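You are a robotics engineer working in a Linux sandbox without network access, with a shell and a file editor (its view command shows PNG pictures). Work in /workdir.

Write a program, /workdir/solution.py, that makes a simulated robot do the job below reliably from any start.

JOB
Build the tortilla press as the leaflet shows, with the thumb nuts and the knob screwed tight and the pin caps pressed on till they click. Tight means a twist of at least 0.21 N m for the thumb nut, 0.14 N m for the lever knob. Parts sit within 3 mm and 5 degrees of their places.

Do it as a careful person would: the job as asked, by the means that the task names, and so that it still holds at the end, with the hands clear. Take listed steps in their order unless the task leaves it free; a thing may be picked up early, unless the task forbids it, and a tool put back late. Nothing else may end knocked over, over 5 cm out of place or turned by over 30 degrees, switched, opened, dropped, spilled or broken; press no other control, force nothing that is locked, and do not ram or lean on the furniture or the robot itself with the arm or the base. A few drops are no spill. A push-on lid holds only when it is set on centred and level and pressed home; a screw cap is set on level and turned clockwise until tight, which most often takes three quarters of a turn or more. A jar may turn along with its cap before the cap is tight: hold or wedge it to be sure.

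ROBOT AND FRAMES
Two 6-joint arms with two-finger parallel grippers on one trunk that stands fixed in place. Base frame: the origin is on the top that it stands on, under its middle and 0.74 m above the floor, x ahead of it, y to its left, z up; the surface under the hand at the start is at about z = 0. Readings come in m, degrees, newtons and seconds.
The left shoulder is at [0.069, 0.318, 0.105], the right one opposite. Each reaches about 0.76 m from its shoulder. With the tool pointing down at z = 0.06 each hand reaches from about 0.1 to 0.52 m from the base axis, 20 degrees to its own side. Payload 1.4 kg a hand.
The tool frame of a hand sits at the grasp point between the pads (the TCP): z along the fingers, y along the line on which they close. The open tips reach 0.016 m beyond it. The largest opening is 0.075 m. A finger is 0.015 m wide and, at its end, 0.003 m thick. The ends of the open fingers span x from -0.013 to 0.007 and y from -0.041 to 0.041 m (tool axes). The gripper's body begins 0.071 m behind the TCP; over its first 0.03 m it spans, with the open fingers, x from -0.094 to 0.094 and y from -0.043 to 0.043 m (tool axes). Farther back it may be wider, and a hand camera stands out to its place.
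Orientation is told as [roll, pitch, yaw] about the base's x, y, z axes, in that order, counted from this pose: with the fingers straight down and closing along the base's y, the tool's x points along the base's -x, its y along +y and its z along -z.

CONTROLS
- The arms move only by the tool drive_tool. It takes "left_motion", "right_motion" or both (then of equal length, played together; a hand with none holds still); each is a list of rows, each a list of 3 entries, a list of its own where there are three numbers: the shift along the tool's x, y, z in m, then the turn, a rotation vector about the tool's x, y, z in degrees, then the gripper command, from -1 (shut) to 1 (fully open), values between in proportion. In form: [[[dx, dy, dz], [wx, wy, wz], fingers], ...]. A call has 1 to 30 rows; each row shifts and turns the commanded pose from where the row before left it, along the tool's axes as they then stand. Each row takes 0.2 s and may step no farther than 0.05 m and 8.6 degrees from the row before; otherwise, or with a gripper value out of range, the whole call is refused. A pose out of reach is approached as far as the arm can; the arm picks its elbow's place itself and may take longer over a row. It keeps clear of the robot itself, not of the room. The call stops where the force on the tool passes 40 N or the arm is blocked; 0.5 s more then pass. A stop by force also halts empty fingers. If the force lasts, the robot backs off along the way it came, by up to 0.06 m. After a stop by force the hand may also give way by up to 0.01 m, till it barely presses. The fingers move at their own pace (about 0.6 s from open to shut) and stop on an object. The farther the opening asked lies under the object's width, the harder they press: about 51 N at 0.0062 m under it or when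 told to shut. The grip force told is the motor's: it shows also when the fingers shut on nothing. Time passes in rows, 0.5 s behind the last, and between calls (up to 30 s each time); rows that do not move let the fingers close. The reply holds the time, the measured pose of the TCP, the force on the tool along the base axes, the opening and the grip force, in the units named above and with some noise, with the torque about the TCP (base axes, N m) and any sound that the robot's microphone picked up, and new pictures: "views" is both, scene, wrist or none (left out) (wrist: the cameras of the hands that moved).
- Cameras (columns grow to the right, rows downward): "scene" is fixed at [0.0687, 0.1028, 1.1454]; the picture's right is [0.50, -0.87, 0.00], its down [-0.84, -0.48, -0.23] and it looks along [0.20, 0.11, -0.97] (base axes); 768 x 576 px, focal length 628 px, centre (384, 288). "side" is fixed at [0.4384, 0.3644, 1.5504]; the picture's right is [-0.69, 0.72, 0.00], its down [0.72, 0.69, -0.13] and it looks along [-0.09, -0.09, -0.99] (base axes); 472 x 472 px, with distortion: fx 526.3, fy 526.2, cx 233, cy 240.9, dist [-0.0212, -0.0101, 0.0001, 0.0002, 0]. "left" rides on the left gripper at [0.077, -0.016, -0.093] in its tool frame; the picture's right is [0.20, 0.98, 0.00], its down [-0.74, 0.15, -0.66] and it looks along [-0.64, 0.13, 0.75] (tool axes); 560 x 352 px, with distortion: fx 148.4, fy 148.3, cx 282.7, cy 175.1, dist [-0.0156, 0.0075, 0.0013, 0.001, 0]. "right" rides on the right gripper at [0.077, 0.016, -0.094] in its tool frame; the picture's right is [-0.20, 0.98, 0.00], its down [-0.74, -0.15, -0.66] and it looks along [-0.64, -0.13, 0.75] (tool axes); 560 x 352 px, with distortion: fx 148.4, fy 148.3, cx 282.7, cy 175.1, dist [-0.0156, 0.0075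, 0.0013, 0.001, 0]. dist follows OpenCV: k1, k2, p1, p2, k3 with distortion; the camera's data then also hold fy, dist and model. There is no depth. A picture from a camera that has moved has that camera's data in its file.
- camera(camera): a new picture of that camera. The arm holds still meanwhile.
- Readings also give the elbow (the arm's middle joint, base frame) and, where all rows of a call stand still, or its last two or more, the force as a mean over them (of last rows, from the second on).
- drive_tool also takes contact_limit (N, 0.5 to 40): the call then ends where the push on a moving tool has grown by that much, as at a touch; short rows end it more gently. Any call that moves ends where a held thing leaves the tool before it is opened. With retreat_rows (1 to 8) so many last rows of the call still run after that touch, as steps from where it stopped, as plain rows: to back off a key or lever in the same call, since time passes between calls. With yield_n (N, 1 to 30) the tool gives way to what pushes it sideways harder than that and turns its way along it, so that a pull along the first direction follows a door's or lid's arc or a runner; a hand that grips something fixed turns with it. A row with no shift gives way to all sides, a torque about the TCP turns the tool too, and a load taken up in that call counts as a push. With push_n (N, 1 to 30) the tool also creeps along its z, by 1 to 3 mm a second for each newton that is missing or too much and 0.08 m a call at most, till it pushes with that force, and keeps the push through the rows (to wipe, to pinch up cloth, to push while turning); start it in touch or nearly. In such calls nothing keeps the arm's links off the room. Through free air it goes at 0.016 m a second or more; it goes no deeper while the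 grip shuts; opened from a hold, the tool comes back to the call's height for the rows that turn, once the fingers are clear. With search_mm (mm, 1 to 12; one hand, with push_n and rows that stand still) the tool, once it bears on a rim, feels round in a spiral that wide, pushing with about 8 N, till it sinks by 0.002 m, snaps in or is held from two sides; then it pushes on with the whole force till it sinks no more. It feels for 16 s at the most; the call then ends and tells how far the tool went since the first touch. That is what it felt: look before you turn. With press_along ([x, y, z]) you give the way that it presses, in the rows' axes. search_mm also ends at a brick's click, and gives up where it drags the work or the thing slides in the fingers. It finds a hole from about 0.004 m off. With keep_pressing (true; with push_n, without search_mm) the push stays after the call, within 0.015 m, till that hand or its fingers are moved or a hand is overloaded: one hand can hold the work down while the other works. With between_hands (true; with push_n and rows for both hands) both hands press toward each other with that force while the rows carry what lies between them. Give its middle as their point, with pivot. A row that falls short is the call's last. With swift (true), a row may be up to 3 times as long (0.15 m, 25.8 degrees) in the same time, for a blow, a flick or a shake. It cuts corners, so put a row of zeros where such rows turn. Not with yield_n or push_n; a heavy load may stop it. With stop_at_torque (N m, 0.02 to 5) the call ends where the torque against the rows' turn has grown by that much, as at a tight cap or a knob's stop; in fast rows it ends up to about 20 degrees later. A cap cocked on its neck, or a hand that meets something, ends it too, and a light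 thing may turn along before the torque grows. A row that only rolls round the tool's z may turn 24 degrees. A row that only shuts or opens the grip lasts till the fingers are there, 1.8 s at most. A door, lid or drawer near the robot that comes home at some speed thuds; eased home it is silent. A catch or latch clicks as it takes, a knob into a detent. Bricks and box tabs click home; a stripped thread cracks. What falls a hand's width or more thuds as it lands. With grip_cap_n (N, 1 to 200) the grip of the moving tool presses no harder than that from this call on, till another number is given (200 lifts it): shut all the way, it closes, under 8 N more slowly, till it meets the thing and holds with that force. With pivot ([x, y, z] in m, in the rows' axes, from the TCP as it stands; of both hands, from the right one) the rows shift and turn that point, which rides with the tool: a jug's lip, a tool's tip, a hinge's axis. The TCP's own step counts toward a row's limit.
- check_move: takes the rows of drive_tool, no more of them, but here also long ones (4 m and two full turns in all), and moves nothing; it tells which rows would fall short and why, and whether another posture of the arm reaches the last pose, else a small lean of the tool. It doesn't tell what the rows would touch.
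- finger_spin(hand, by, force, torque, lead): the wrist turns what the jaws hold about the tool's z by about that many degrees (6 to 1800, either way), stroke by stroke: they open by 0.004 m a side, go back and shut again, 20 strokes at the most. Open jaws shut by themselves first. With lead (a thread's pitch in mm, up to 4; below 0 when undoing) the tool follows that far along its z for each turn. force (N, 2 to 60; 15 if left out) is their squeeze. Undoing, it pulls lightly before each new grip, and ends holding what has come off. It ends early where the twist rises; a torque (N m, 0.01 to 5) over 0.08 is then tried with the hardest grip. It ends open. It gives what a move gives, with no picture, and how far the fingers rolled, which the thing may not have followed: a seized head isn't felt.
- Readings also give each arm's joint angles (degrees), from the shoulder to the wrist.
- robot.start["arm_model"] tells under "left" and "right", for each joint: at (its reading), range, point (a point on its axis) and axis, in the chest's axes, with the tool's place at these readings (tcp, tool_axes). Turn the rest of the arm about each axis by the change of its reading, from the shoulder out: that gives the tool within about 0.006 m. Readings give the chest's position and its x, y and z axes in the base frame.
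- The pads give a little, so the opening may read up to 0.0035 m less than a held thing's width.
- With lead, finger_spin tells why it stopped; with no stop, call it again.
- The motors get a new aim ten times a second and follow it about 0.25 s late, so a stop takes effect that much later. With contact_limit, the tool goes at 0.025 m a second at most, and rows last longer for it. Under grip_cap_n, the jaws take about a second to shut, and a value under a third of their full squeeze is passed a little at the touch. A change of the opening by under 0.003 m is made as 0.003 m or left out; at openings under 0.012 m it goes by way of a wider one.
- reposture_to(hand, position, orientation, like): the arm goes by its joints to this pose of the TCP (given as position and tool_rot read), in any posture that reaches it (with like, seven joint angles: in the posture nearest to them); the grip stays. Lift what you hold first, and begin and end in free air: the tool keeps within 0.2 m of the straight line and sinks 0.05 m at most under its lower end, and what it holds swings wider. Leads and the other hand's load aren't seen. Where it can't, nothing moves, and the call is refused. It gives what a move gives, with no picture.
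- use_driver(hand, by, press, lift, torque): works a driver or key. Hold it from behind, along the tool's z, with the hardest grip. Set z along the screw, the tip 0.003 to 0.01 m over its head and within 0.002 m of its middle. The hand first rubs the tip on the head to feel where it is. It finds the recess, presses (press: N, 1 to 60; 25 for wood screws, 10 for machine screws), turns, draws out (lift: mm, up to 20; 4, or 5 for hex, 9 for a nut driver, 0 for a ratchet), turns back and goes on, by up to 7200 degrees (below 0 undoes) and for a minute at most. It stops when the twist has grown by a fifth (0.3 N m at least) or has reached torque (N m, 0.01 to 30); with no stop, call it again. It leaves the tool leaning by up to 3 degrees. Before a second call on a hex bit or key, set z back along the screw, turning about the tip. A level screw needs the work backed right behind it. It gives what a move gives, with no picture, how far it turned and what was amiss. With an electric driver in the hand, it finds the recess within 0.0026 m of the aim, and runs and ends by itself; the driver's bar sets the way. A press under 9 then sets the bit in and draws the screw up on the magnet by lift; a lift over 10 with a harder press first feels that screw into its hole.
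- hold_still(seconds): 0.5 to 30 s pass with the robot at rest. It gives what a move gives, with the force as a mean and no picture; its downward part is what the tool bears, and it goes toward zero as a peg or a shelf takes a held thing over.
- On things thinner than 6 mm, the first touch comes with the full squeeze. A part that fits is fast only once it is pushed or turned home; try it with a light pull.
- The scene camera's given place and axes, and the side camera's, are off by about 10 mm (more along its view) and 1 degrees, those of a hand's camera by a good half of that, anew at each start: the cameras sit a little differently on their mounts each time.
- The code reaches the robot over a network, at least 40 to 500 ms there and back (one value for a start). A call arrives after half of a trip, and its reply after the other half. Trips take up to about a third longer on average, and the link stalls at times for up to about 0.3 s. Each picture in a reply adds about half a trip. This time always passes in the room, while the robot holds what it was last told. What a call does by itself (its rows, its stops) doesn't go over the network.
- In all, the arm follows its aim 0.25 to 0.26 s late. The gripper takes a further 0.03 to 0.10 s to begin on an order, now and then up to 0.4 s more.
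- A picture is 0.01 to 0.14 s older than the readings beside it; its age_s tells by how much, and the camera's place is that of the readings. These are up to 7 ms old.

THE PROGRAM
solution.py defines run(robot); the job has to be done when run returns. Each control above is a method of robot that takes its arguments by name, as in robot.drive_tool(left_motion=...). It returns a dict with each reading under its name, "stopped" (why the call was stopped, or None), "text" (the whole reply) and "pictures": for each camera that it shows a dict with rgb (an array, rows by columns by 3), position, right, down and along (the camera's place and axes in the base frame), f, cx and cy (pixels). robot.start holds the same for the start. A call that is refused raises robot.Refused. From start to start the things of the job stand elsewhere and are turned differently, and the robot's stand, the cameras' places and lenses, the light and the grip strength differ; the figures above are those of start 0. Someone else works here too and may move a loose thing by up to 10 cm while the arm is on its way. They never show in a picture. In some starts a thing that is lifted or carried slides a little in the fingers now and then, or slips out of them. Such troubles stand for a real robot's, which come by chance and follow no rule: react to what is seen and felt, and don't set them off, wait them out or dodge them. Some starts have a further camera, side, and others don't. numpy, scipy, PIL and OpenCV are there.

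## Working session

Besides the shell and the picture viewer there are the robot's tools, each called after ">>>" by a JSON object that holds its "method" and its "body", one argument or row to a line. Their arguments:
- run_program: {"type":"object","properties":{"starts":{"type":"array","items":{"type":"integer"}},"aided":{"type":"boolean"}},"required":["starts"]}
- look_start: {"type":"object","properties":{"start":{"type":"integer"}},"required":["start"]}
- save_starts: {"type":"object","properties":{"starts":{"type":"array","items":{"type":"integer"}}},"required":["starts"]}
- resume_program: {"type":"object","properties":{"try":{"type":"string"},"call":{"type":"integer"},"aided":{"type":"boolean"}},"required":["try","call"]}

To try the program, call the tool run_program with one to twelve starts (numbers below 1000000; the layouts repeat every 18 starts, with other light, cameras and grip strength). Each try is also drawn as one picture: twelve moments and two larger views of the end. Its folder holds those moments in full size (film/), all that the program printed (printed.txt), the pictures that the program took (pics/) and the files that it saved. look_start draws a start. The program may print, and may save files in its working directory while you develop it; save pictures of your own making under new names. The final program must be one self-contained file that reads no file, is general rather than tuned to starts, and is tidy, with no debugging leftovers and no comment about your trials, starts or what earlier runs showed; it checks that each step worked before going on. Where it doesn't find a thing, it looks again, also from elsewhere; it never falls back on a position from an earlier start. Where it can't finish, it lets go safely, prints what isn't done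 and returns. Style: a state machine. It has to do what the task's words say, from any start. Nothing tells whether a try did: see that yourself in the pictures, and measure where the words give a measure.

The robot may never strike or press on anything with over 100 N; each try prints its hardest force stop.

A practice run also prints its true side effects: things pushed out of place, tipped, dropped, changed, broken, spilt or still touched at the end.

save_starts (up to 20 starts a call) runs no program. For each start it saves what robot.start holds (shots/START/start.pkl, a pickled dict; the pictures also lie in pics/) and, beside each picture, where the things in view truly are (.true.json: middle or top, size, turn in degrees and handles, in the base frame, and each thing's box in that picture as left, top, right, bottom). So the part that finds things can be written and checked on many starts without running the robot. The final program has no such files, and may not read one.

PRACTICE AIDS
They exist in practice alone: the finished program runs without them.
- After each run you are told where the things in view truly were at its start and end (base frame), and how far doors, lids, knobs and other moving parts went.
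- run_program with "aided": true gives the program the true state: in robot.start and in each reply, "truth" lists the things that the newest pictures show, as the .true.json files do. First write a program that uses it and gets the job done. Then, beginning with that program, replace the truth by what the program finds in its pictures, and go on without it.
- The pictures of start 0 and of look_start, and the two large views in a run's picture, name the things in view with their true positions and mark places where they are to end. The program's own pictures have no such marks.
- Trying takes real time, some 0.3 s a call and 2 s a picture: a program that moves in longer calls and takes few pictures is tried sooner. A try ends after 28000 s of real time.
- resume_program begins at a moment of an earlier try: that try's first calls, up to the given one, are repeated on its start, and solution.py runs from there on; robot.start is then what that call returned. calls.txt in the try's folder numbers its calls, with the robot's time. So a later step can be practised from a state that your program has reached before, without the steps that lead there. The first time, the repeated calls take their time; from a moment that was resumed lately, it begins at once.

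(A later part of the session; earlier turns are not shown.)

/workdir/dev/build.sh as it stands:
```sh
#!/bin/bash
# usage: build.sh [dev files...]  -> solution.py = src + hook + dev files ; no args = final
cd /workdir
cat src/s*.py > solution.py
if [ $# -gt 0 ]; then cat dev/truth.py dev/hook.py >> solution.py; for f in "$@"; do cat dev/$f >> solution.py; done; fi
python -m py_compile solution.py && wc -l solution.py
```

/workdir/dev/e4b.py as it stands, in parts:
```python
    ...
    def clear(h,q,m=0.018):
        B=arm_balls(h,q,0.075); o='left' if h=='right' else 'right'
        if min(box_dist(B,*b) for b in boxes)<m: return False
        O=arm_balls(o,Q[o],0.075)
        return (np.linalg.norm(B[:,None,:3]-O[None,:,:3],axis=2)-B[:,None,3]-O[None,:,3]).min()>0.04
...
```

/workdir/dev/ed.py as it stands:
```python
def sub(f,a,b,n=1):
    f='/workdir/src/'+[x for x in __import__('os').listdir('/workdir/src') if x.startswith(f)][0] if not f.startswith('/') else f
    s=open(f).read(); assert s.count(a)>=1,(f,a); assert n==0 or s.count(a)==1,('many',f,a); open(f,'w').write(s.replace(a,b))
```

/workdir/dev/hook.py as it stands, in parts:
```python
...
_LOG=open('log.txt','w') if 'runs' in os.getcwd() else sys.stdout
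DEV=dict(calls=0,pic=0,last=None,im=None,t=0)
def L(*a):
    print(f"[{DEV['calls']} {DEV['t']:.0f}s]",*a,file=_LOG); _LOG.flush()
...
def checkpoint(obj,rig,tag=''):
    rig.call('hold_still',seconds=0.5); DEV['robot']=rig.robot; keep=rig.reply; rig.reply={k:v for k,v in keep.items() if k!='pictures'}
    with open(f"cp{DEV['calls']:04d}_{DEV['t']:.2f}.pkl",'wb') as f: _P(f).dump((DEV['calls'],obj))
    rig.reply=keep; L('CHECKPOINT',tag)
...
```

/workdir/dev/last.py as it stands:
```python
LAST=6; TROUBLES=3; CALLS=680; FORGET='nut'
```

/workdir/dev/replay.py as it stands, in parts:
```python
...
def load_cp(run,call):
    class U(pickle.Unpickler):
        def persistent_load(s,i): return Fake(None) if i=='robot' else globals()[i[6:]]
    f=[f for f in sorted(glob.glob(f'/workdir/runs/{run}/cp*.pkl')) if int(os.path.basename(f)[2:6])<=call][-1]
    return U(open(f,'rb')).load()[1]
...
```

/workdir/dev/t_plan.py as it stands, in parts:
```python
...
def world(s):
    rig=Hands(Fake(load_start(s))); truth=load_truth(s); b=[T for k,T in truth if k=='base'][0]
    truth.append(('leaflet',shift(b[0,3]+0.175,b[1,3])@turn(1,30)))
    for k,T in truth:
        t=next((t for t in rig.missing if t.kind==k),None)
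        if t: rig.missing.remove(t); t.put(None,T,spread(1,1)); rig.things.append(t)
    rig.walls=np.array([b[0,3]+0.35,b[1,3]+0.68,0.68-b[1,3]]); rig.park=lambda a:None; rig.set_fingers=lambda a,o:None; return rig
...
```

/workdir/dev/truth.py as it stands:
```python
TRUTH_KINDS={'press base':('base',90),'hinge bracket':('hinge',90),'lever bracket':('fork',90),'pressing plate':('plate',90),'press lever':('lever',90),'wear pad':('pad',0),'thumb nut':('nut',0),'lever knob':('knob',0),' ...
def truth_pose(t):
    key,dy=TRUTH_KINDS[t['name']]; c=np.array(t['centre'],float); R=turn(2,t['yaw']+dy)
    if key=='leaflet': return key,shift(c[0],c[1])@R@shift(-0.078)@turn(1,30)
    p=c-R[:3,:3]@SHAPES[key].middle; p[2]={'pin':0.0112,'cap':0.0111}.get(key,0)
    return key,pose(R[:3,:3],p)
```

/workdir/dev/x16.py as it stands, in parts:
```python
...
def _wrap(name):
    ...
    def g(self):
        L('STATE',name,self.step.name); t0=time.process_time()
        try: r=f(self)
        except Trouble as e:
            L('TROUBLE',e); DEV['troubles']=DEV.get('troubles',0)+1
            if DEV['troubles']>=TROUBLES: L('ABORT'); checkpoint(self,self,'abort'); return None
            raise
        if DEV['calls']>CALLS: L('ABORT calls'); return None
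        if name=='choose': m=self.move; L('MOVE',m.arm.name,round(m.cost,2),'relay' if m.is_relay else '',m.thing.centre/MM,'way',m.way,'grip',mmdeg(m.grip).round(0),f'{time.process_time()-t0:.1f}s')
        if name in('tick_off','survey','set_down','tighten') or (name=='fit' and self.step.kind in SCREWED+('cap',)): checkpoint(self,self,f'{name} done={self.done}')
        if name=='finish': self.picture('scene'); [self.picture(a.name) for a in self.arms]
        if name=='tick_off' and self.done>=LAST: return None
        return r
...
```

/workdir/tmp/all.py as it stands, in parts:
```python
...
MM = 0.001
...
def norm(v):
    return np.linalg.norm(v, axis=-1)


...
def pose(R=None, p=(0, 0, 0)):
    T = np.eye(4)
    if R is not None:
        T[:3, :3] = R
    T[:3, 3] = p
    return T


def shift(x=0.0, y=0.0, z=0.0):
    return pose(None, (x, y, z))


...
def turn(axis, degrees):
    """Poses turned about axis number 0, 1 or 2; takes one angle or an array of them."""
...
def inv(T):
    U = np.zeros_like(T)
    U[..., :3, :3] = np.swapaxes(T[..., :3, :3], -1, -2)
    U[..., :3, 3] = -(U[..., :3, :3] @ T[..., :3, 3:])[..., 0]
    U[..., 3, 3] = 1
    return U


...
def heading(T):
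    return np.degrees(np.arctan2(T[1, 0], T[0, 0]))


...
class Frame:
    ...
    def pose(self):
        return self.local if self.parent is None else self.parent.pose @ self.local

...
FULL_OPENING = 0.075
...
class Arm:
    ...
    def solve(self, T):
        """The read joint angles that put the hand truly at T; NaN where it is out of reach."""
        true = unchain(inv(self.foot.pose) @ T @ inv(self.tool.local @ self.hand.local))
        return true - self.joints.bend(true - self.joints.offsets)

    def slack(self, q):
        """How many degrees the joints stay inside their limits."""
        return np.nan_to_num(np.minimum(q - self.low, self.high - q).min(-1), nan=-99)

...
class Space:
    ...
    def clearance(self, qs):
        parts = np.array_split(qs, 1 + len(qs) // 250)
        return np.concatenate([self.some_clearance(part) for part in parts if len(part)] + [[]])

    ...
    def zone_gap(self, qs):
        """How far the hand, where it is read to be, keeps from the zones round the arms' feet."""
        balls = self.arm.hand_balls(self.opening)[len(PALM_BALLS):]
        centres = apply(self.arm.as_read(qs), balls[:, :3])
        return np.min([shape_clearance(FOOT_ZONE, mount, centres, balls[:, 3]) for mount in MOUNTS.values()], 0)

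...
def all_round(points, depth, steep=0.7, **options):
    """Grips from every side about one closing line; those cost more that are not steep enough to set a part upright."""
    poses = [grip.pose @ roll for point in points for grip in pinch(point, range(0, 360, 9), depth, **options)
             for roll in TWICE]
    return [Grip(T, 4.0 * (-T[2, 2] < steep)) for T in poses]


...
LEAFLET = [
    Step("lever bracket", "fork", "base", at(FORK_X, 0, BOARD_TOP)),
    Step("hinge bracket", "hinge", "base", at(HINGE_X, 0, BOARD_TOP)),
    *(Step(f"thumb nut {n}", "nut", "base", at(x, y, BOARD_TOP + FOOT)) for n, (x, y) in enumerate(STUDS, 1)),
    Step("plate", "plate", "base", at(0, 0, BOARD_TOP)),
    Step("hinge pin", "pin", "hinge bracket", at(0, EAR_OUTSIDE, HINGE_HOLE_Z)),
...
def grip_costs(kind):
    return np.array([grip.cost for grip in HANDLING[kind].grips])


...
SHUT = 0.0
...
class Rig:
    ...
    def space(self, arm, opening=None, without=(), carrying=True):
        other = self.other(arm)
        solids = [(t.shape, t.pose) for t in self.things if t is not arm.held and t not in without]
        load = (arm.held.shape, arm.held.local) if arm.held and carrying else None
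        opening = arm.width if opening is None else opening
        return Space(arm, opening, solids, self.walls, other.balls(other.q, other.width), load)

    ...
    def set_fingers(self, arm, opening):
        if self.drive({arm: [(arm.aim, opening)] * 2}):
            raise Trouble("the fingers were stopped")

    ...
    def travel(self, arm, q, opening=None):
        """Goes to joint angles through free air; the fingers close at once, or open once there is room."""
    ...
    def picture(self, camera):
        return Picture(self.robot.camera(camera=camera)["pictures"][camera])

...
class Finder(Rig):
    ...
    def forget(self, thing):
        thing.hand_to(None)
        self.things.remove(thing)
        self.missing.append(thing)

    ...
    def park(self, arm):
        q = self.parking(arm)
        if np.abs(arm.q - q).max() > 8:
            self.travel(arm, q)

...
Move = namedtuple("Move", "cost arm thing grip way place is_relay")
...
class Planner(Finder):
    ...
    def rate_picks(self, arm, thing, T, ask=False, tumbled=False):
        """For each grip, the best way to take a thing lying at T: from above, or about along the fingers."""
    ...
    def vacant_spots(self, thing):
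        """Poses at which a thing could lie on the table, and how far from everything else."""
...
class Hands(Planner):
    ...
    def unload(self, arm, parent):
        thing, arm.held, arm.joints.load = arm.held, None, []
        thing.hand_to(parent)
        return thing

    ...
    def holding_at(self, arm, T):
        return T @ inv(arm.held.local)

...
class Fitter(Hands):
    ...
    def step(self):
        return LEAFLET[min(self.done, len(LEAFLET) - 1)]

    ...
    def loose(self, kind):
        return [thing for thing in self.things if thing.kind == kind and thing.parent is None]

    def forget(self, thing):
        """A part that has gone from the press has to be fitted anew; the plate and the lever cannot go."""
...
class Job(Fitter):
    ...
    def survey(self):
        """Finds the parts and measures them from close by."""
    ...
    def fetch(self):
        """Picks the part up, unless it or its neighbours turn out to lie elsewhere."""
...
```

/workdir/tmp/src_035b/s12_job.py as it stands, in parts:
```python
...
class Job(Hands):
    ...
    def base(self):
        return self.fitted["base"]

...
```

```bash
cd /workdir/dev; export OMP_NUM_THREADS=1; grep -E "MOVE|TROUBLE" ../runs/042_start85/log.txt | cut -c1-200 | head -12; cat > t_13.py <<'E'
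from t_plan import *
rig=world(13); base=next(t for t in rig.things if t.kind=='base')
for st in LEAFLET[:2]:
    t=[t for t in rig.things if t.kind==st.kind][0]; t.local=base.pose@st.seat; print(st.kind,t.pose[:3,3]/MM)
for t in rig.things: print(t.kind,(t.pose[:3,3]/MM).round(),round(heading(t.pose)))
for t in rig.things:
    if t.kind=='nut':
        for a in rig.arms:
            o=rig.rate_picks(a,t,t.pose); print((t.pose[:3,3]/MM).round(),a.name,o.costs.round(1))
E
python t_13.py; sed -n 1,151p ../src/s07*
```

```text
[34 97s] MOVE right 0.22  [ 216.27 -146.15   45.76] way [0. 0. 1.] grip [ -0.   0.  77.   0. 180.   0.] 1.5s
[79 228s] MOVE left 0.27  [176.24 399.02  24.82] way [0. 0. 1.] grip [ -1.   0.  35.   0. 165.   0.] 7.5s
[90 259s] TROUBLE no free way for the left arm
[93 271s] TROUBLE no free way for the left arm
[96 281s] TROUBLE no free way for the left arm
[99 290s] TROUBLE no free way for the left arm
[102 298s] TROUBLE no free way for the left arm
fork [193.6464  29.6656  26.    ]
hinge [428.3536  54.3344  26.    ]
base [311.  42.   0.] 6
hinge [428.  54.  26.] 6
fork [194.  30.  26.] 6
plate [438. 416.   0.] 2
pin [371. 244.  11.] 16
pad [ 299. -251.    0.] 5
lever [ 261. -462.    0.] -127
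pin [428. 261.  11.] 16
nut [205. 195.   0.] 153
nut [509. 155.   0.] 55
nut [ 118. -195.    0.] -166
nut [ 407. -220.    0.] -107
cap [ 261. -109.   11.] 5
cap [ 374. -132.   11.] -13
knob [ 474. -286.    0.] 180
rest [408. 225.   0.] 17
leaflet [486.  42.   0.] 0
[205. 195.   0.] left [0.2 0.1 0.1 0.  0.  0.  0.  0.  0.  inf 0.2 inf]
[205. 195.   0.] right [0.  0.  0.  inf inf 0.5 0.4 inf inf inf 0.  inf]
[509. 155.   0.] left [inf inf inf inf inf inf inf inf inf inf inf inf]
[509. 155.   0.] right [inf inf inf inf inf inf inf inf inf inf inf inf]
[ 118. -195.    0.] left [1.4 3.1 inf inf inf inf 6.3 1.2 0.8 inf 4.2 inf]
[ 118. -195.    0.] right [inf 5.3 2.4 1.  0.2 0.3 0.2 0.1 0.1 inf inf inf]
[ 407. -220.    0.] left [0.7 inf inf inf inf inf inf inf inf inf 0.  inf]
[ 407. -220.    0.] right [0.  0.  0.  0.  0.  0.  0.1 0.1 0.3 inf 0.  inf]
# ---------------------------------------------------------------------------------------------
# How each kind of part is gripped, lies and goes into its place
# ---------------------------------------------------------------------------------------------

Grip = namedtuple("Grip", "pose cost")
CLEARANCE = 0.006


class Handling(namedtuple("Handling", "widths grips turns seat_turns way travel marks")):
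    """A part goes in against its way, from travel off, which is CLEARANCE before it could touch.

    turns leave its shape as it is, seat_turns its fit. widths are those that its grips close on,
    marks the points that have to meet (both in mm).
    """

    @property
    def width(self):
        return max(self.widths) * MM

    @property
    def keys(self):
        return np.array(self.marks) * MM

    @property
    def weights(self):
        return 1 - 0.7 * np.abs(self.way)


def at(x=0, y=0, z=0):
    return shift(x * MM, y * MM, z * MM)


def pinch(point, leans, depth, yaw=0, tilt=0, cost=0.0):
    """Grips that close along y turned by yaw and tilt, with point (mm) that far beyond the TCP."""
    return [Grip(at(*point) @ turn(2, yaw) @ turn(0, tilt) @ turn(1, lean) @ DOWN @ at(z=-depth), cost + (lean / 45) ** 2)
            for lean in leans]


def squared(grip):
    """A slightly tilted grip as it is once the fingers have turned the part flat against them."""
    closing, point = grip[:3, 1], apply(grip, PINCH)
    R = Rotation.from_rotvec(np.cross(closing, unit(closing * (1, 1, 0))) * (abs(closing[2]) < 0.5)).as_matrix()
    return pose(R, point - R @ point) @ grip


def both_ways(point, leans, depth, yaw=0, **options):
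    return pinch(point, leans, depth, yaw, **options) + pinch(point, leans, depth, yaw + 180, **options)


def low_pinch(point, depth, **options):
    """Grips on a flat part: those that lean far stand higher, to keep the fingers off the table."""
    return pinch(point, FINE_LEANS, depth, **options) + pinch(np.add(point, (0, 0, 2)), (-54, -45, 45), depth, **options)


LEANS = (-60, -52, -45, -37, -30, -15, 0, 15, 30, 45)
FINE_LEANS = range(-36, 37, 9)
ONCE, TWICE, ALL_ROUND = turn(2, [0]), turn(2, [0, 180]), turn(2, np.arange(0, 360, 15))
EIGHT_FLATS, ANY_ROLL = turn(1, np.arange(0, 360, 45)), turn(1, np.arange(0, 360, 15))
HANDLING = {
    "fork": Handling((37.4, 27.6), pinch((0, 0, 75), LEANS, 2) + pinch((0, 0, 56), (-90, -75, -60), 2)
                     + both_ways((0, 16.8, 78), LEANS, 2, yaw=90, cost=3),
                     TWICE, TWICE, Z, 0.021, [(0, FORK_STUD_Y, 0), (0, -FORK_STUD_Y, 0)]),
    "hinge": Handling((37.4, 27.6), pinch((0, 0, 33), LEANS, 2) + both_ways((0, 16.8, 36), LEANS, 2, yaw=90, cost=3),
                      TWICE, TWICE, Z, 0.021, [(0, HINGE_STUD_Y, 0), (0, -HINGE_STUD_Y, 0)]),
    "plate": Handling([28], [grip for x, cost in ((7.5, 0), (-4, 1), (-15, 2.5))
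                              for grip in both_ways((x, 0, 34), range(-60, 43, 6), 3, cost=cost)],
                      ONCE, ONCE, Z, 0.037, [(PLATE_HOLE_X, 0, 20), (PEGS_X, 0, 0)]),
    "lever": Handling((28, 22), [grip for x in (0, -30, 30, -60, 60, -85)
                              for grip in both_ways((x, 0, 12), LEANS, 8, cost=(x / 50) ** 2)]
                      + [grip for x in (60, 85, 108) for end, yaw in ((-x, 0), (x, 180))
                         for grip in pinch((end, 0, 14), range(-48, -27, 4), 8, yaw, cost=1 + (x / 50) ** 2)],
                      ONCE, ONCE, Z, 0.03, [(LEVER_HOLE_X, 0, 0), (LEVER_STUD_X, 0, 0)]),
    "pad": Handling((28, 17), [grip for x in (0, -26, 26) for grip in low_pinch((x, 0, 11), 10, cost=abs(x) / 20)]
                    + [grip for x in (0, -26, 26) for tilt in (-14, 14)
                       for grip in pinch((x, 0, 14), FINE_LEANS, 10, tilt=tilt, cost=5 + abs(x) / 20)],
                    TWICE, TWICE, Z, 0.018, [(25, 0, 0), (-25, 0, 0)]),
    "nut": Handling([27], low_pinch((0, 0, 11), 10.5), ALL_ROUND, ALL_ROUND, Z, 0.017, [(0, 0, 0)]),
    "knob": Handling([35], pinch((0, 0, 23), LEANS, 6), ALL_ROUND, ALL_ROUND, Z, 0.017, [(0, 0, 0)]),
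    "pin": Handling([21.4], both_ways((0, 10.5, 0), FINE_LEANS, 10.5, yaw=90),
                    EIGHT_FLATS, ANY_ROLL, Y, 0.059, [(0, -SHANK, 0)]),
    "cap": Handling((21.9, 18), both_ways((0, -2, 0), FINE_LEANS, 10.5, yaw=90) + both_ways((0, 0, 0), (0, 22), 10, cost=2),
                    EIGHT_FLATS, ANY_ROLL, -Y, 0.0215, [(0, CAP_HALF, 0)]),
}

SCREWED, SWIVELLING, WATCHED = ("nut", "knob"), ("plate", "lever"), ("plate", "lever", "pin")
HOLDS = {"pin": both_ways((0, 10.5, 0), range(-90, 91, 15), 10.5, yaw=90),
         "cap": both_ways((0, -2, 0), range(-90, 91, 15), 10.5, yaw=90)}


def all_round(points, depth, steep=0.7, **options):
    """Grips from every side about one closing line; those cost more that are not steep enough to set a part upright."""
    poses = [grip.pose @ roll for point in points for grip in pinch(point, range(0, 360, 9), depth, **options)
             for roll in TWICE]
    return [Grip(T, 4.0 * (-T[2, 2] < steep)) for T in poses]


TUMBLED_GRIPS = {"fork": all_round([(0, 0, 45), (0, 0, 75)], 6), "hinge": all_round([(0, 0, 25), (0, 0, 35)], 6),
                 "lever": all_round([(-30, 0, 11), (30, 0, 11)], 8, tilt=90),
                 "pad": all_round([(-26, 0, 8.5), (26, 0, 8.5)], 8, tilt=90),
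                 "nut": all_round([(0, 0, 8)], 10.5, steep=0.9), "knob": all_round([(0, 0, 22)], 9),
                 "pin": all_round([(0, 7, 0)], 10.5, yaw=90), "cap": all_round([(0, -3, 0), (0, 3, 0)], 10.5, yaw=90)}

MASSES = {"plate": 0.53, "fork": 0.32, "hinge": 0.27, "lever": 0.12, "nut": 0.055, "pin": 0.05,
          "pad": 0.04, "knob": 0.03, "cap": 0.01}
# How far a part may sit from its place, as deviations in mm and degrees.
PLAY = {"fork": ((0.5, 0.5, 0.1), (0.1, 0.1, 0.4)), "hinge": ((0.5, 0.5, 0.1), (0.1, 0.1, 0.4)),
        "plate": ((1, 1.5, 0.1), (0.1, 0.1, 1)), "lever": ((1, 1.5, 0.3), (0.3, 0.3, 1)),
        "pad": ((0.6, 0.6, 0.1), (0.1, 0.1, 1)), "nut": (0.3, 0.2), "knob": (0.3, 0.2),
        "pin": ((0.5, 1.5, 0.5), (1, 30, 1)), "cap": ((0.5, 1.5, 0.5), (1, 30, 1))}
CENTRES_OF_MASS = {"plate": (0.0075, 0, 0.015), "fork": (0, 0, 0.026), "hinge": (0, 0, 0.01)}


def spiral(step, axis=2, yaw=0.0):
    """Poses spread evenly (step in mm) across an axis, ever farther out and turned a little to and fro."""
    angles = np.arange(11) * 137.5
    arms = np.outer(step * MM * np.sqrt(np.arange(11)), X)
    return raised(turn(2, yaw * np.sin(angles * 2 * DEG)), 1, (turn(axis, angles)[:, :3, :3] @ arms[..., None])[..., 0])


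# Where to try next, from its supposed place, when a part has come down on a rim.
SIDEWAYS = np.array([at(y=1.2 * step) for step in (0, 1, -1, 2, -2, 3, -3, 4, -4)])
TAPS = {"plate": SIDEWAYS, "lever": SIDEWAYS, "fork": spiral(1.1, yaw=0.9), "hinge": spiral(1.1, yaw=0.8),
        "pad": spiral(1.1, yaw=1.5), "nut": spiral(0.9), "knob": spiral(0.9),
        "pin": spiral(1.6, 1), "cap": spiral(1.6, 1)}


# The leaflet's steps: each part with its place on a part that is already there.
Step = namedtuple("Step", "name kind anchor seat")
LEAFLET = [
    Step("lever bracket", "fork", "base", at(FORK_X, 0, BOARD_TOP)),
    Step("hinge bracket", "hinge", "base", at(HINGE_X, 0, BOARD_TOP)),
    *(Step(f"thumb nut {n}", "nut", "base", at(x, y, BOARD_TOP + FOOT)) for n, (x, y) in enumerate(STUDS, 1)),
    Step("plate", "plate", "base", at(0, 0, BOARD_TOP)),
    Step("hinge pin", "pin", "hinge bracket", at(0, EAR_OUTSIDE, HINGE_HOLE_Z)),
    Step("hinge cap", "cap", "hinge bracket", at(0, -EAR_OUTSIDE - CAP_HALF, HINGE_HOLE_Z)),
    Step("wear pad", "pad", "plate", at(PEGS_X, 0, RIB_TOP)),
    Step("lever", "lever", "base", at(FORK_X - LEVER_HOLE_X, 0, BOARD_TOP + RIB_TOP + PAD_TOP)),
    Step("lever pin", "pin", "lever bracket", at(0, EAR_OUTSIDE, FORK_HOLE_Z)),
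    Step("lever cap", "cap", "lever bracket", at(0, -EAR_OUTSIDE - CAP_HALF, FORK_HOLE_Z)),
    Step("knob", "knob", "lever", at(LEVER_STUD_X, 0, LEVER_TOP)),
]


def grip_poses(kind):
    return np.array([grip.pose for grip in HANDLING[kind].grips])


def grip_costs(kind):
    return np.array([grip.cost for grip in HANDLING[kind].grips])
```

```bash
cd /workdir/dev; export OMP_NUM_THREADS=1; cat > t_13.py <<'E'
from replay import *
import builtins
job=load_cp('042_start85',200); job.park=lambda a:None; job.set_fingers=lambda a,o:None
for st in LEAFLET[:2]:
    t=[t for t in job.things if t.kind==st.kind][0]; t.parent=None; t.local=job.base.pose@st.seat
for t in job.things:
    if t.kind in('leaflet','base'): print(t.kind,(t.pose[:3,3]/MM).round(),round(heading(t.pose)))
print(job.walls)
def show():
  for t in job.things:
    if t.kind=='nut':
        for a in job.arms:
            a.mishaps=[]; o=job.rate_picks(a,t,t.pose); print((t.pose[:3,3]/MM).round(),a.name,o.costs.round(1))
show()
E
python t_13.py; python - <<'E'
import cv2,glob,numpy as np
a=cv2.imread(sorted(glob.glob('/workdir/runs/042_start85/pics/*scene.png'))[0]); cv2.imwrite('/workdir/tmp/a.png',cv2.resize(a,None,fx=1.5,fy=1.5))
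E
```

```text
base [294.  59.   0.] 6
leaflet [535.  81.   0.] 1
[0.7106 0.76   0.627 ]
[187. 212.  -0.] left [0.1 0.1 0.1 0.1 0.  0.  0.  0.  0.1 inf 0.2 inf]
[187. 212.  -0.] right [0.  0.  0.  inf inf 0.9 0.6 inf inf inf 0.  inf]
[ 102. -179.   -0.] left [2.  3.2 inf inf inf inf 5.2 1.1 0.7 inf 2.  inf]
[ 102. -179.   -0.] right [inf inf inf 2.2 1.6 0.9 0.  0.1 0.2 inf inf inf]
[ 391. -204.   -0.] left [inf inf inf inf inf inf inf inf inf inf  0. inf]
[ 391. -204.   -0.] right [0.  0.  0.  0.  0.  0.  0.1 0.1 0.3 inf 0.  inf]
[493. 173.  -0.] left [0.  0.  0.  0.  0.4 0.3 0.3 0.4 inf inf 0.3 inf]
[493. 173.  -0.] right [inf inf inf inf inf inf inf inf inf inf inf inf]
```

View /workdir/tmp/a.png

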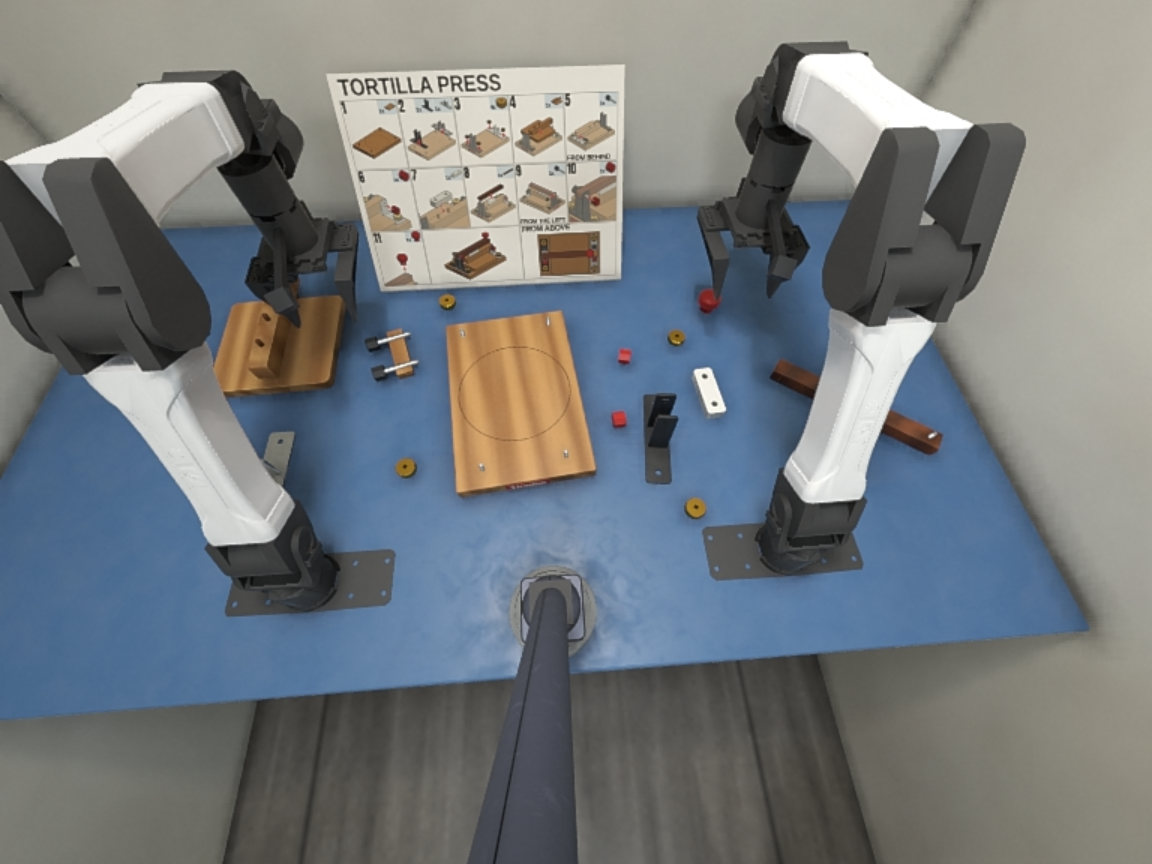

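```bash
cd /workdir; sed -i 's/b\[0,3\]+0.175/b[0,3]+0.24/' dev/t_plan.py; bash dev/build.sh last.py x16.py
```

```text
3161 solution.py
```

>>> {"method": "resume_program", "body": {
  "try": "042_start89",
  "call": 405,
  "aided": true
}}

```text
start 89: the program ran to its end; ended at 1081 s after 69 calls; force stops 0; side effects: none; picture: runs/045_start89/film.png
truly, at the start (base frame, m): press base middle [0.361, 0.238, 0.021], turned -93.0 degrees; hinge bracket middle [0.187, 0.519, 0.025], turned -30.0 degrees; lever bracket middle [0.136, -0.068, 0.046], turned 97.0 degrees; pressing plate middle [0.454, 0.619, 0.031], turned 2.0 degrees; pivot pin middle [0.329, 0.42, 0.011], turned 25.0 degrees; wear pad middle [0.354, -0.06, 0.009], turned -18.0 degrees; press lever middle [0.367, -0.238, 0.017], turned -126.0 degrees; pivot pin middle [0.389, 0.411, 0.011], turned 25.0 degrees; thumb nut middle [0.136, 0.189, 0.008], turned -96.0 degrees; thumb nut middle [0.451, 0.461, 0.008], turned -73.0 degrees; thumb nut middle [0.479, 0.045, 0.008], turned -172.0 degrees; thumb nut middle [0.267, 0.04, 0.008], turned -105.0 degrees; pin cap middle [0.356, 0.078, 0.011], turned -20.0 degrees; pin cap middle [0.402, 0.072, 0.011], turned -40.0 degrees; lever knob middle [0.496, -0.048, 0.017], turned -126.0 degrees; pin rest middle [0.357, 0.405, 0.007], turned -98.0 degrees
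truly, at the end (base frame, m): press base middle [0.361, 0.238, 0.021], turned -93.0 degrees; hinge bracket middle [0.479, 0.233, 0.051], turned -94.0 degrees; lever bracket middle [0.243, 0.245, 0.072], turned -93.0 degrees; pressing plate middle [0.454, 0.619, 0.031], turned 2.0 degrees; pivot pin middle [0.329, 0.42, 0.011], turned 25.0 degrees; wear pad middle [0.354, -0.06, 0.009], turned -18.0 degrees; press lever middle [0.367, -0.238, 0.017], turned -126.0 degrees; pivot pin middle [0.389, 0.411, 0.011], turned 25.0 degrees; thumb nut middle [0.135, 0.232, 0.008], turned 88.0 degrees; thumb nut middle [0.24, 0.188, 0.037], turned -171.0 degrees; thumb nut middle [0.482, 0.3, 0.037], turned -165.0 degrees; thumb nut middle [0.246, 0.301, 0.037], turned -24.0 degrees; pin cap middle [0.356, 0.078, 0.011], turned -20.0 degrees; pin cap middle [0.402, 0.072, 0.011], turned -40.0 degrees; lever knob middle [0.496, -0.048, 0.017], turned -126.0 degrees; pin rest middle [0.357, 0.405, 0.007], turned -98.0 degrees
thumb nut 4: no hand can take the tumbled nut
thumb nut 4: no hand can take the tumbled nut
```

```bash
cd /workdir; grep -E "STATE|TROUBLE|LIE|MOVE|FORGET|SCAN|ASK" runs/045_start89/log.txt | cut -c1-200 | head -40; cd dev; cat > t_13.py <<'E'
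from replay import *
job=load_cp('045_start89',600); job.park=lambda a:None; job.set_fingers=lambda a,o:None
t=job.loose('nut')[0]; print(t.centre/MM,t.lie)
for a in job.arms:
    a.mishaps=[]
    o=job.rate_picks(a,t,t.pose,tumbled=True); print(a.name,o.costs.round(1)[np.isfinite(o.costs)])
    for T,c in zip(o.poses,o.costs):
        if np.isfinite(c): print((T[:3,2]).round(2),T[:3,0].round(2),round(c,1),(job.space(a,0.041).zone_gap(a.solve(T)[None])/MM).round())
E
OMP_NUM_THREADS=1 python t_13.py
```

```text
[405 0s] FORGET nut [126.1  221.53   7.79]
[405 0s] STATE choose thumb nut 4
[406 0s] SCAN found [('nut', [128.0, 224.0])] missing [] 1.5s
[410 1032s] FORGET nut [128.43 223.61   7.7 ]
[410 1032s] LIE True nut 0 [27.66 27.29 -1.12 -0.47] el 36 d 205 0.2s
[410 1032s] SCAN found [] missing [] 0.5s
[412 1036s] FORGET nut [127.92 218.05   7.79]
[412 1036s] LIE True nut 1 [44.34 46.37 -4.05 -3.18] el 28 d 245 0.3s
[412 1036s] SCAN found [] missing [] 0.6s
[415 1045s] ASK left [-33. -37.  64.  58.   4. -37.] left hand would fall short: row 15, 16 (row 15: the arm would meet the robot's body; short by 0.01 m and 1.0 degrees; no
[416 1045s] ASK left [-33. -37.  64.  58.   4. -37.] left hand would fall short: row 15, 16 (row 15: the arm would meet the robot's body; short by 0.01 m and 1.0 degrees; no
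[417 1045s] ASK left [-33. -37.  64.  58.   4. -37.] left hand would fall short: row 15, 16 (row 15: the arm would meet the robot's body; short by 0.016 m and 1.0 degrees; n
[418 1045s] ASK left [-33. -37.  64.  58.   4. -37.] left hand would fall short: row 15, 16 (row 15: the arm would meet the robot's body; short by 0.016 m and 1.0 degrees; n
[419 1045s] ASK left [-32. -37.  64.  60.   6. -50.] left hand would fall short: row 15, 16 (row 15: the arm would meet the robot's body; short by 0.018 m and 1.0 degrees; n
[420 1045s] ASK left [-32. -37.  64.  60.   6. -50.] left hand would fall short: row 15, 16 (row 15: the arm would meet the robot's body; short by 0.018 m and 1.0 degrees; n
[421 1045s] ASK left [-32. -37.  64.  60.   6. -50.] left hand would fall short: row 15, 16 (row 15: the arm would meet the robot's body; short by 0.022 m and 2.0 degrees; n
[422 1045s] ASK left [-32. -37.  64.  60.   6. -50.] left hand would fall short: row 15, 16 (row 15: the arm would meet the robot's body; short by 0.022 m and 2.0 degrees; n
[423 1045s] ASK left [-19. -30.  62.  61.  -1. -53.] left hand would fall short: row 15, 16 (row 15: the arm would meet the robot's body; short by 0.015 m and 1.0 degrees; n
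[424 1045s] ASK left [-19. -30.  62.  61.  -1. -53.] left hand would fall short: row 15, 16 (row 15: the arm would meet the robot's body; short by 0.015 m and 1.0 degrees; n
[425 1045s] ASK left [-19. -30.  62.  61.  -1. -53.] left hand would fall short: row 15, 16 (row 15: the arm would meet the robot's body; short by 0.015 m and 1.0 degrees; n
[426 1045s] ASK left [-19. -30.  62.  61.  -1. -53.] left hand would fall short: row 15, 16 (row 15: the arm would meet the robot's body; short by 0.015 m and 1.0 degrees; n
[427 1045s] ASK left [  9. -22.  64.  62. -15. -54.] left hand would fall short: row 15, 16 (row 15: the arm would meet the robot's body; short by 0.013 m and 1.0 degrees; n
[428 1045s] ASK left [  9. -22.  64.  62. -15. -54.] left hand would fall short: row 15, 16 (row 15: the arm would meet the robot's body; short by 0.013 m and 1.0 degrees; n
[429 1045s] ASK left [  9. -22.  64.  62. -15. -54.] left hand would fall short: row 15, 16 (row 15: the arm would meet the robot's body; short by 0.015 m and 1.0 degrees; n
[430 1045s] ASK left [  9. -22.  64.  62. -15. -54.] left hand would fall short: row 15, 16 (row 15: the arm would meet the robot's body; short by 0.015 m and 1.0 degrees; n
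[430 1045s] TROUBLE no hand can take the tumbled nut
[430 1045s] STATE recover thumb nut 4
[430 1045s] STATE choose thumb nut 4
[431 1045s] LIE False nut 1 [44.34 46.37 -4.05 -3.18] el 65 d 675 0.0s
[431 1045s] SCAN found [] missing [] 1.2s
[433 1053s] FORGET nut [127.84 222.93   7.75]
[433 1053s] LIE True nut 1 [69.92 72.16 -7.05 -5.37] el 35 d 211 0.2s
[433 1053s] SCAN found [] missing [] 0.4s
[435 1056s] FORGET nut [127.51 223.55   7.67]
[435 1056s] LIE True nut 1 [ 86.67  96.87  -6.04 -12.04] el 26 d 206 0.2s
[435 1056s] SCAN found [] missing [] 0.5s
[437 1062s] ASK left [-34. -37.  64.  58.   5. -37.] left hand would fall short: row 15, 16 (row 15: the arm would meet the robot's body; short by 0.011 m and 1.0 degrees; n
[438 1062s] ASK left [-34. -37.  64.  58.   5. -37.] left hand would fall short: row 15, 16 (row 15: the arm would meet the robot's body; short by 0.011 m and 1.0 degrees; n
[439 1062s] ASK left [-34. -37.  64.  58.   5. -37.] left hand would fall short: row 15, 16 (row 15: the arm would meet the robot's body; short by 0.017 m and 1.0 degrees; n
[440 1062s] ASK left [-34. -37.  64.  58.   5. -37.] left hand would fall short: row 15, 16 (row 15: the arm would meet the robot's body; short by 0.017 m and 1.0 degrees; n
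[127.8364 223.0721   7.81  ] 1
left [5.6 2.9 5.1 5.1 2.9 5.6]
[-0.15 -0.26 -0.95] [-0.48 -0.82  0.31] 5.6 [-6.]
[ 0.16  0.   -0.99] [-0.99  0.   -0.16] 2.9 [2.]
[-0.  0. -1.] [-0.87 -0.5  -0.  ] 5.1 [-1.]
[-0.  0. -1.] [-0.87 -0.5  -0.  ] 5.1 [-1.]
[ 0.16  0.   -0.99] [-0.99  0.   -0.16] 2.9 [2.]
[-0.15 -0.26 -0.95] [-0.48 -0.82  0.31] 5.6 [-6.]
right []
```

```bash
cd /workdir/dev; cat tr.py; cat truth.py | head -40; grep -n -A12 "def draw_nut\|def draw_knob" ../src/s02*; sed -n 95,147p ../src/s04*
```

```text
# tr.py RUN_startS from to name... : truth of named things (world mm, yaw, tilt) at each view, when it changes
import pickle,glob,sys,numpy as np
d,a,b=sys.argv[1],int(sys.argv[2]),int(sys.argv[3]); seen=[]
for f in sorted(glob.glob(f'/workdir/runs/{d}/view*.pkl')):
    c=int(f[-8:-4])
    if c<a or c>b: continue
    v=pickle.load(open(f,'rb')); o=[]
    for t in v['truth'] or []:
        if any(n in t['name'] for n in sys.argv[4:]):
            s=f"{t['name'].split()[-1]}{tuple(int(round(x*1000)) for x in t['centre'])}y{t['yaw']:.0f}t{t.get('tilt')}".replace(' ','')
            if s not in seen: o.append(s); seen.append(s)
    if o: print(c,v['camera'],*o)
TRUTH_KINDS={'press base':('base',90),'hinge bracket':('hinge',90),'lever bracket':('fork',90),'pressing plate':('plate',90),'press lever':('lever',90),'wear pad':('pad',0),'thumb nut':('nut',0),'lever knob':('knob',0),'pin cap':('cap',29),'pivot pin':('pin',-34),'pin rest':('rest',90),'tortilla press leaflet':('leaflet',90)}
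def truth_pose(t):
    key,dy=TRUTH_KINDS[t['name']]; c=np.array(t['centre'],float); R=turn(2,t['yaw']+dy)
    if key=='leaflet': return key,shift(c[0],c[1])@R@shift(-0.078)@turn(1,30)
    p=c-R[:3,:3]@SHAPES[key].middle; p[2]={'pin':0.0112,'cap':0.0111}.get(key,0)
    return key,pose(R[:3,:3],p)
206:def draw_nut():
207-    shape = Shape().lathe([(13.75, 5), (13.75, 14.6)], fillet=0.75)
208-    shape.lathe([(8.5, 0.4), (8.5, 5)], unseen=(1,))
209-    return shape.circle(3.1, (0, 0), 15.2, 1, corners=12).circle(3.1, (0, 0), 0.4, -1, corners=12)
210-
211-
212:def draw_knob():
213-    head = [(17.7, 16.3), (17.7, 28.2), (16.5, 30.6), (9.2, 33.7), (1, 34)]
214-    shape = Shape().lathe([(10.6, 0.3), (10.6, 16.3)], unseen=(1,)).lathe(head, sharp=70, fillet=0.6)
215-    return shape.circle(3.1, (0, 0), 0.3, -1, corners=12)
216-
217-
218-def draw_pin():
219-    """Its origin lies under the head; the shank points along -y."""
220-    shape = Shape().prism(octagon(21.8), 0, PIN_HEAD, "y", fillet=0.9, sharp=50)
221-    return shape.lathe([(3.9, 0), (3.9, -45), (2.2, -SHANK)], axis="y", unseen=(0,))
222-
223-
224-def draw_cap():
        self.parent, self.local = parent, T if parent is None else inv(parent.pose) @ T
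        if parent is not None:
            J -= adjoint(inv(self.local)) @ parent.jacobian()
        P = self.belief.covariance
        P[self.span] = J @ P
        P[:, self.span] = P @ J.T


class Thing(Frame):
    """A part of some kind, lying in the guise numbered lie.

    proof counts the marks seen that tell its one end from the other, and lie_proofs those for each
    of its guises, if it may have tumbled.
    """

    proof, lie, lie_proofs, seen_close = 0.0, 0, None, False

    def __init__(self, belief, kind):
        super().__init__(belief, None, shift(), spread(0.01, 0.01))
        self.kind = kind
        if kind == "leaflet":
            self.roughness = spread(4, 1)

    @property
    def shape(self):
        return SHAPES[self.kind]

    @property
    def guise(self):
        return GUISES[self.kind][self.lie]

    @property
    def lie_unsure(self):
        return self.lie_proofs is not None and np.diff(np.sort(self.lie_proofs))[-1] < 2 * PROVEN

    def doubt_lie(self, doubted=True):
        count = len(GUISES[self.kind])
        self.lie_proofs = np.zeros(count) if doubted and count > 1 else None

    @property
    def centre(self):
        return apply(self.pose, self.shape.middle)

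    def looseness(self, mm, degrees, axes=None):
        """The covariance of shifts and turns along axes (the room's if None) about its middle."""
        axes = pose(None, self.centre) if axes is None else axes
        A = adjoint(inv(self.pose) @ axes)
        covariance = A @ spread(mm, degrees) @ A.T
        if self.kind in ("nut", "knob"):
            covariance[5] = covariance[:, 5] = 0
        return covariance
```

```bash
cd /workdir/dev; python - <<'E'
from ed import *
sub('s07', '"nut": all_round([(0, 0, 8)], 10.5, steep=0.9)', '"nut": all_round([(0, 0, 8), (0, 0, 5.5)], 10.5, steep=0.9)')
E
cat > x17.py <<'E'
# deliberate drops, to practise righting (needs x16.py before it)
class Upright(Exception): pass
def _pm(self,things,T,pin=None): raise Upright()
def run(robot):
    job=Job(robot); job.survey(); s=int(os.getcwd().split('start')[-1]); rnd=np.random.default_rng(s)
    kinds=['nut','knob','cap','pin','pad','hinge','nut','lever','fork']; kinds=(kinds*2)[s%9:s%9+DROPS]
    for n in('hinge bracket','lever bracket','plate','lever','hinge pin'): job.fitted[n]=job.base
    for kind in kinds:
        try:
            job.done=[st.kind for st in LEAFLET].index(kind); job.attempts=0; DEV['troubles']=0
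            for a in job.arms: a.mishaps.clear()
            keep={n:job.fitted.pop(n) for n in list(job.fitted) if n==job.step.name}
            opts=[(job.rate_picks(a,t,t.pose,ask=True),a,t) for a in job.arms for t in job.loose(kind)[:2]]
            o,arm,th=min(opts,key=lambda x:(x[0].costs+grip_costs(kind)).min()); i=(o.costs+grip_costs(kind)).argmin()
            job.move=Move(0,arm,th,inv(th.pose)@o.poses[i],o.ways[i],th.pose,False)
            if job.fetch()!=job.fit: L('SKIP',kind); job.fitted.update(keep); continue
            spots,room=job.vacant_spots(th); spots=spots[(room>0.05)&(norm(spots[:,:3,3]-arm.mount[:3,3])<0.45)&(spots[:,0,3]>0.17)]
            Ts=np.array([job.holding_at(arm,shift(z=0.09)@p@turn(0,rnd.uniform(-60,60))@turn(1,rnd.uniform(-80,80))) for p in spots[:1500]]); qs=arm.solve(Ts)
            qs=qs[arm.slack(qs)>8][:100]; qs=qs[job.space(arm).clearance(qs)>0.03]
            job.travel(arm,qs[0]); L('DROP',kind,th.centre/MM,'tilt',round(np.degrees(np.arccos(th.pose[2,2]))))
            job.unload(arm,None); job.forget(th); job.set_fingers(arm,FULL_OPENING); job.set_fingers(arm,SHUT); checkpoint(job,job,'dropped '+kind)
            Job.plan_move=_pm
            try: job.run(job.recover); L('RESULT',kind,'FAILED')
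            except Upright: L('RESULT',kind,'upright',[(t.centre/MM).round().tolist() for t in job.loose(kind)])
            job.fitted.update(keep)
            for a in job.arms:
                if a.held: return
                job.park(a)
            job.picture('scene'); L('TRUTH',[(np.round(np.array(t['centre'])/MM).tolist(),t.get('tilt')) for t in DEV['truth'] if TRUTH_KINDS[t['name']][0]==kind])
        except Exception:
            import traceback; traceback.print_exc(file=_LOG); _LOG.flush(); return
E
cd ..; echo "LAST=99; TROUBLES=4; CALLS=600; DROPS=4" > dev/last.py; bash dev/build.sh last.py x16.py x17.py
```

```text
3192 solution.py
```

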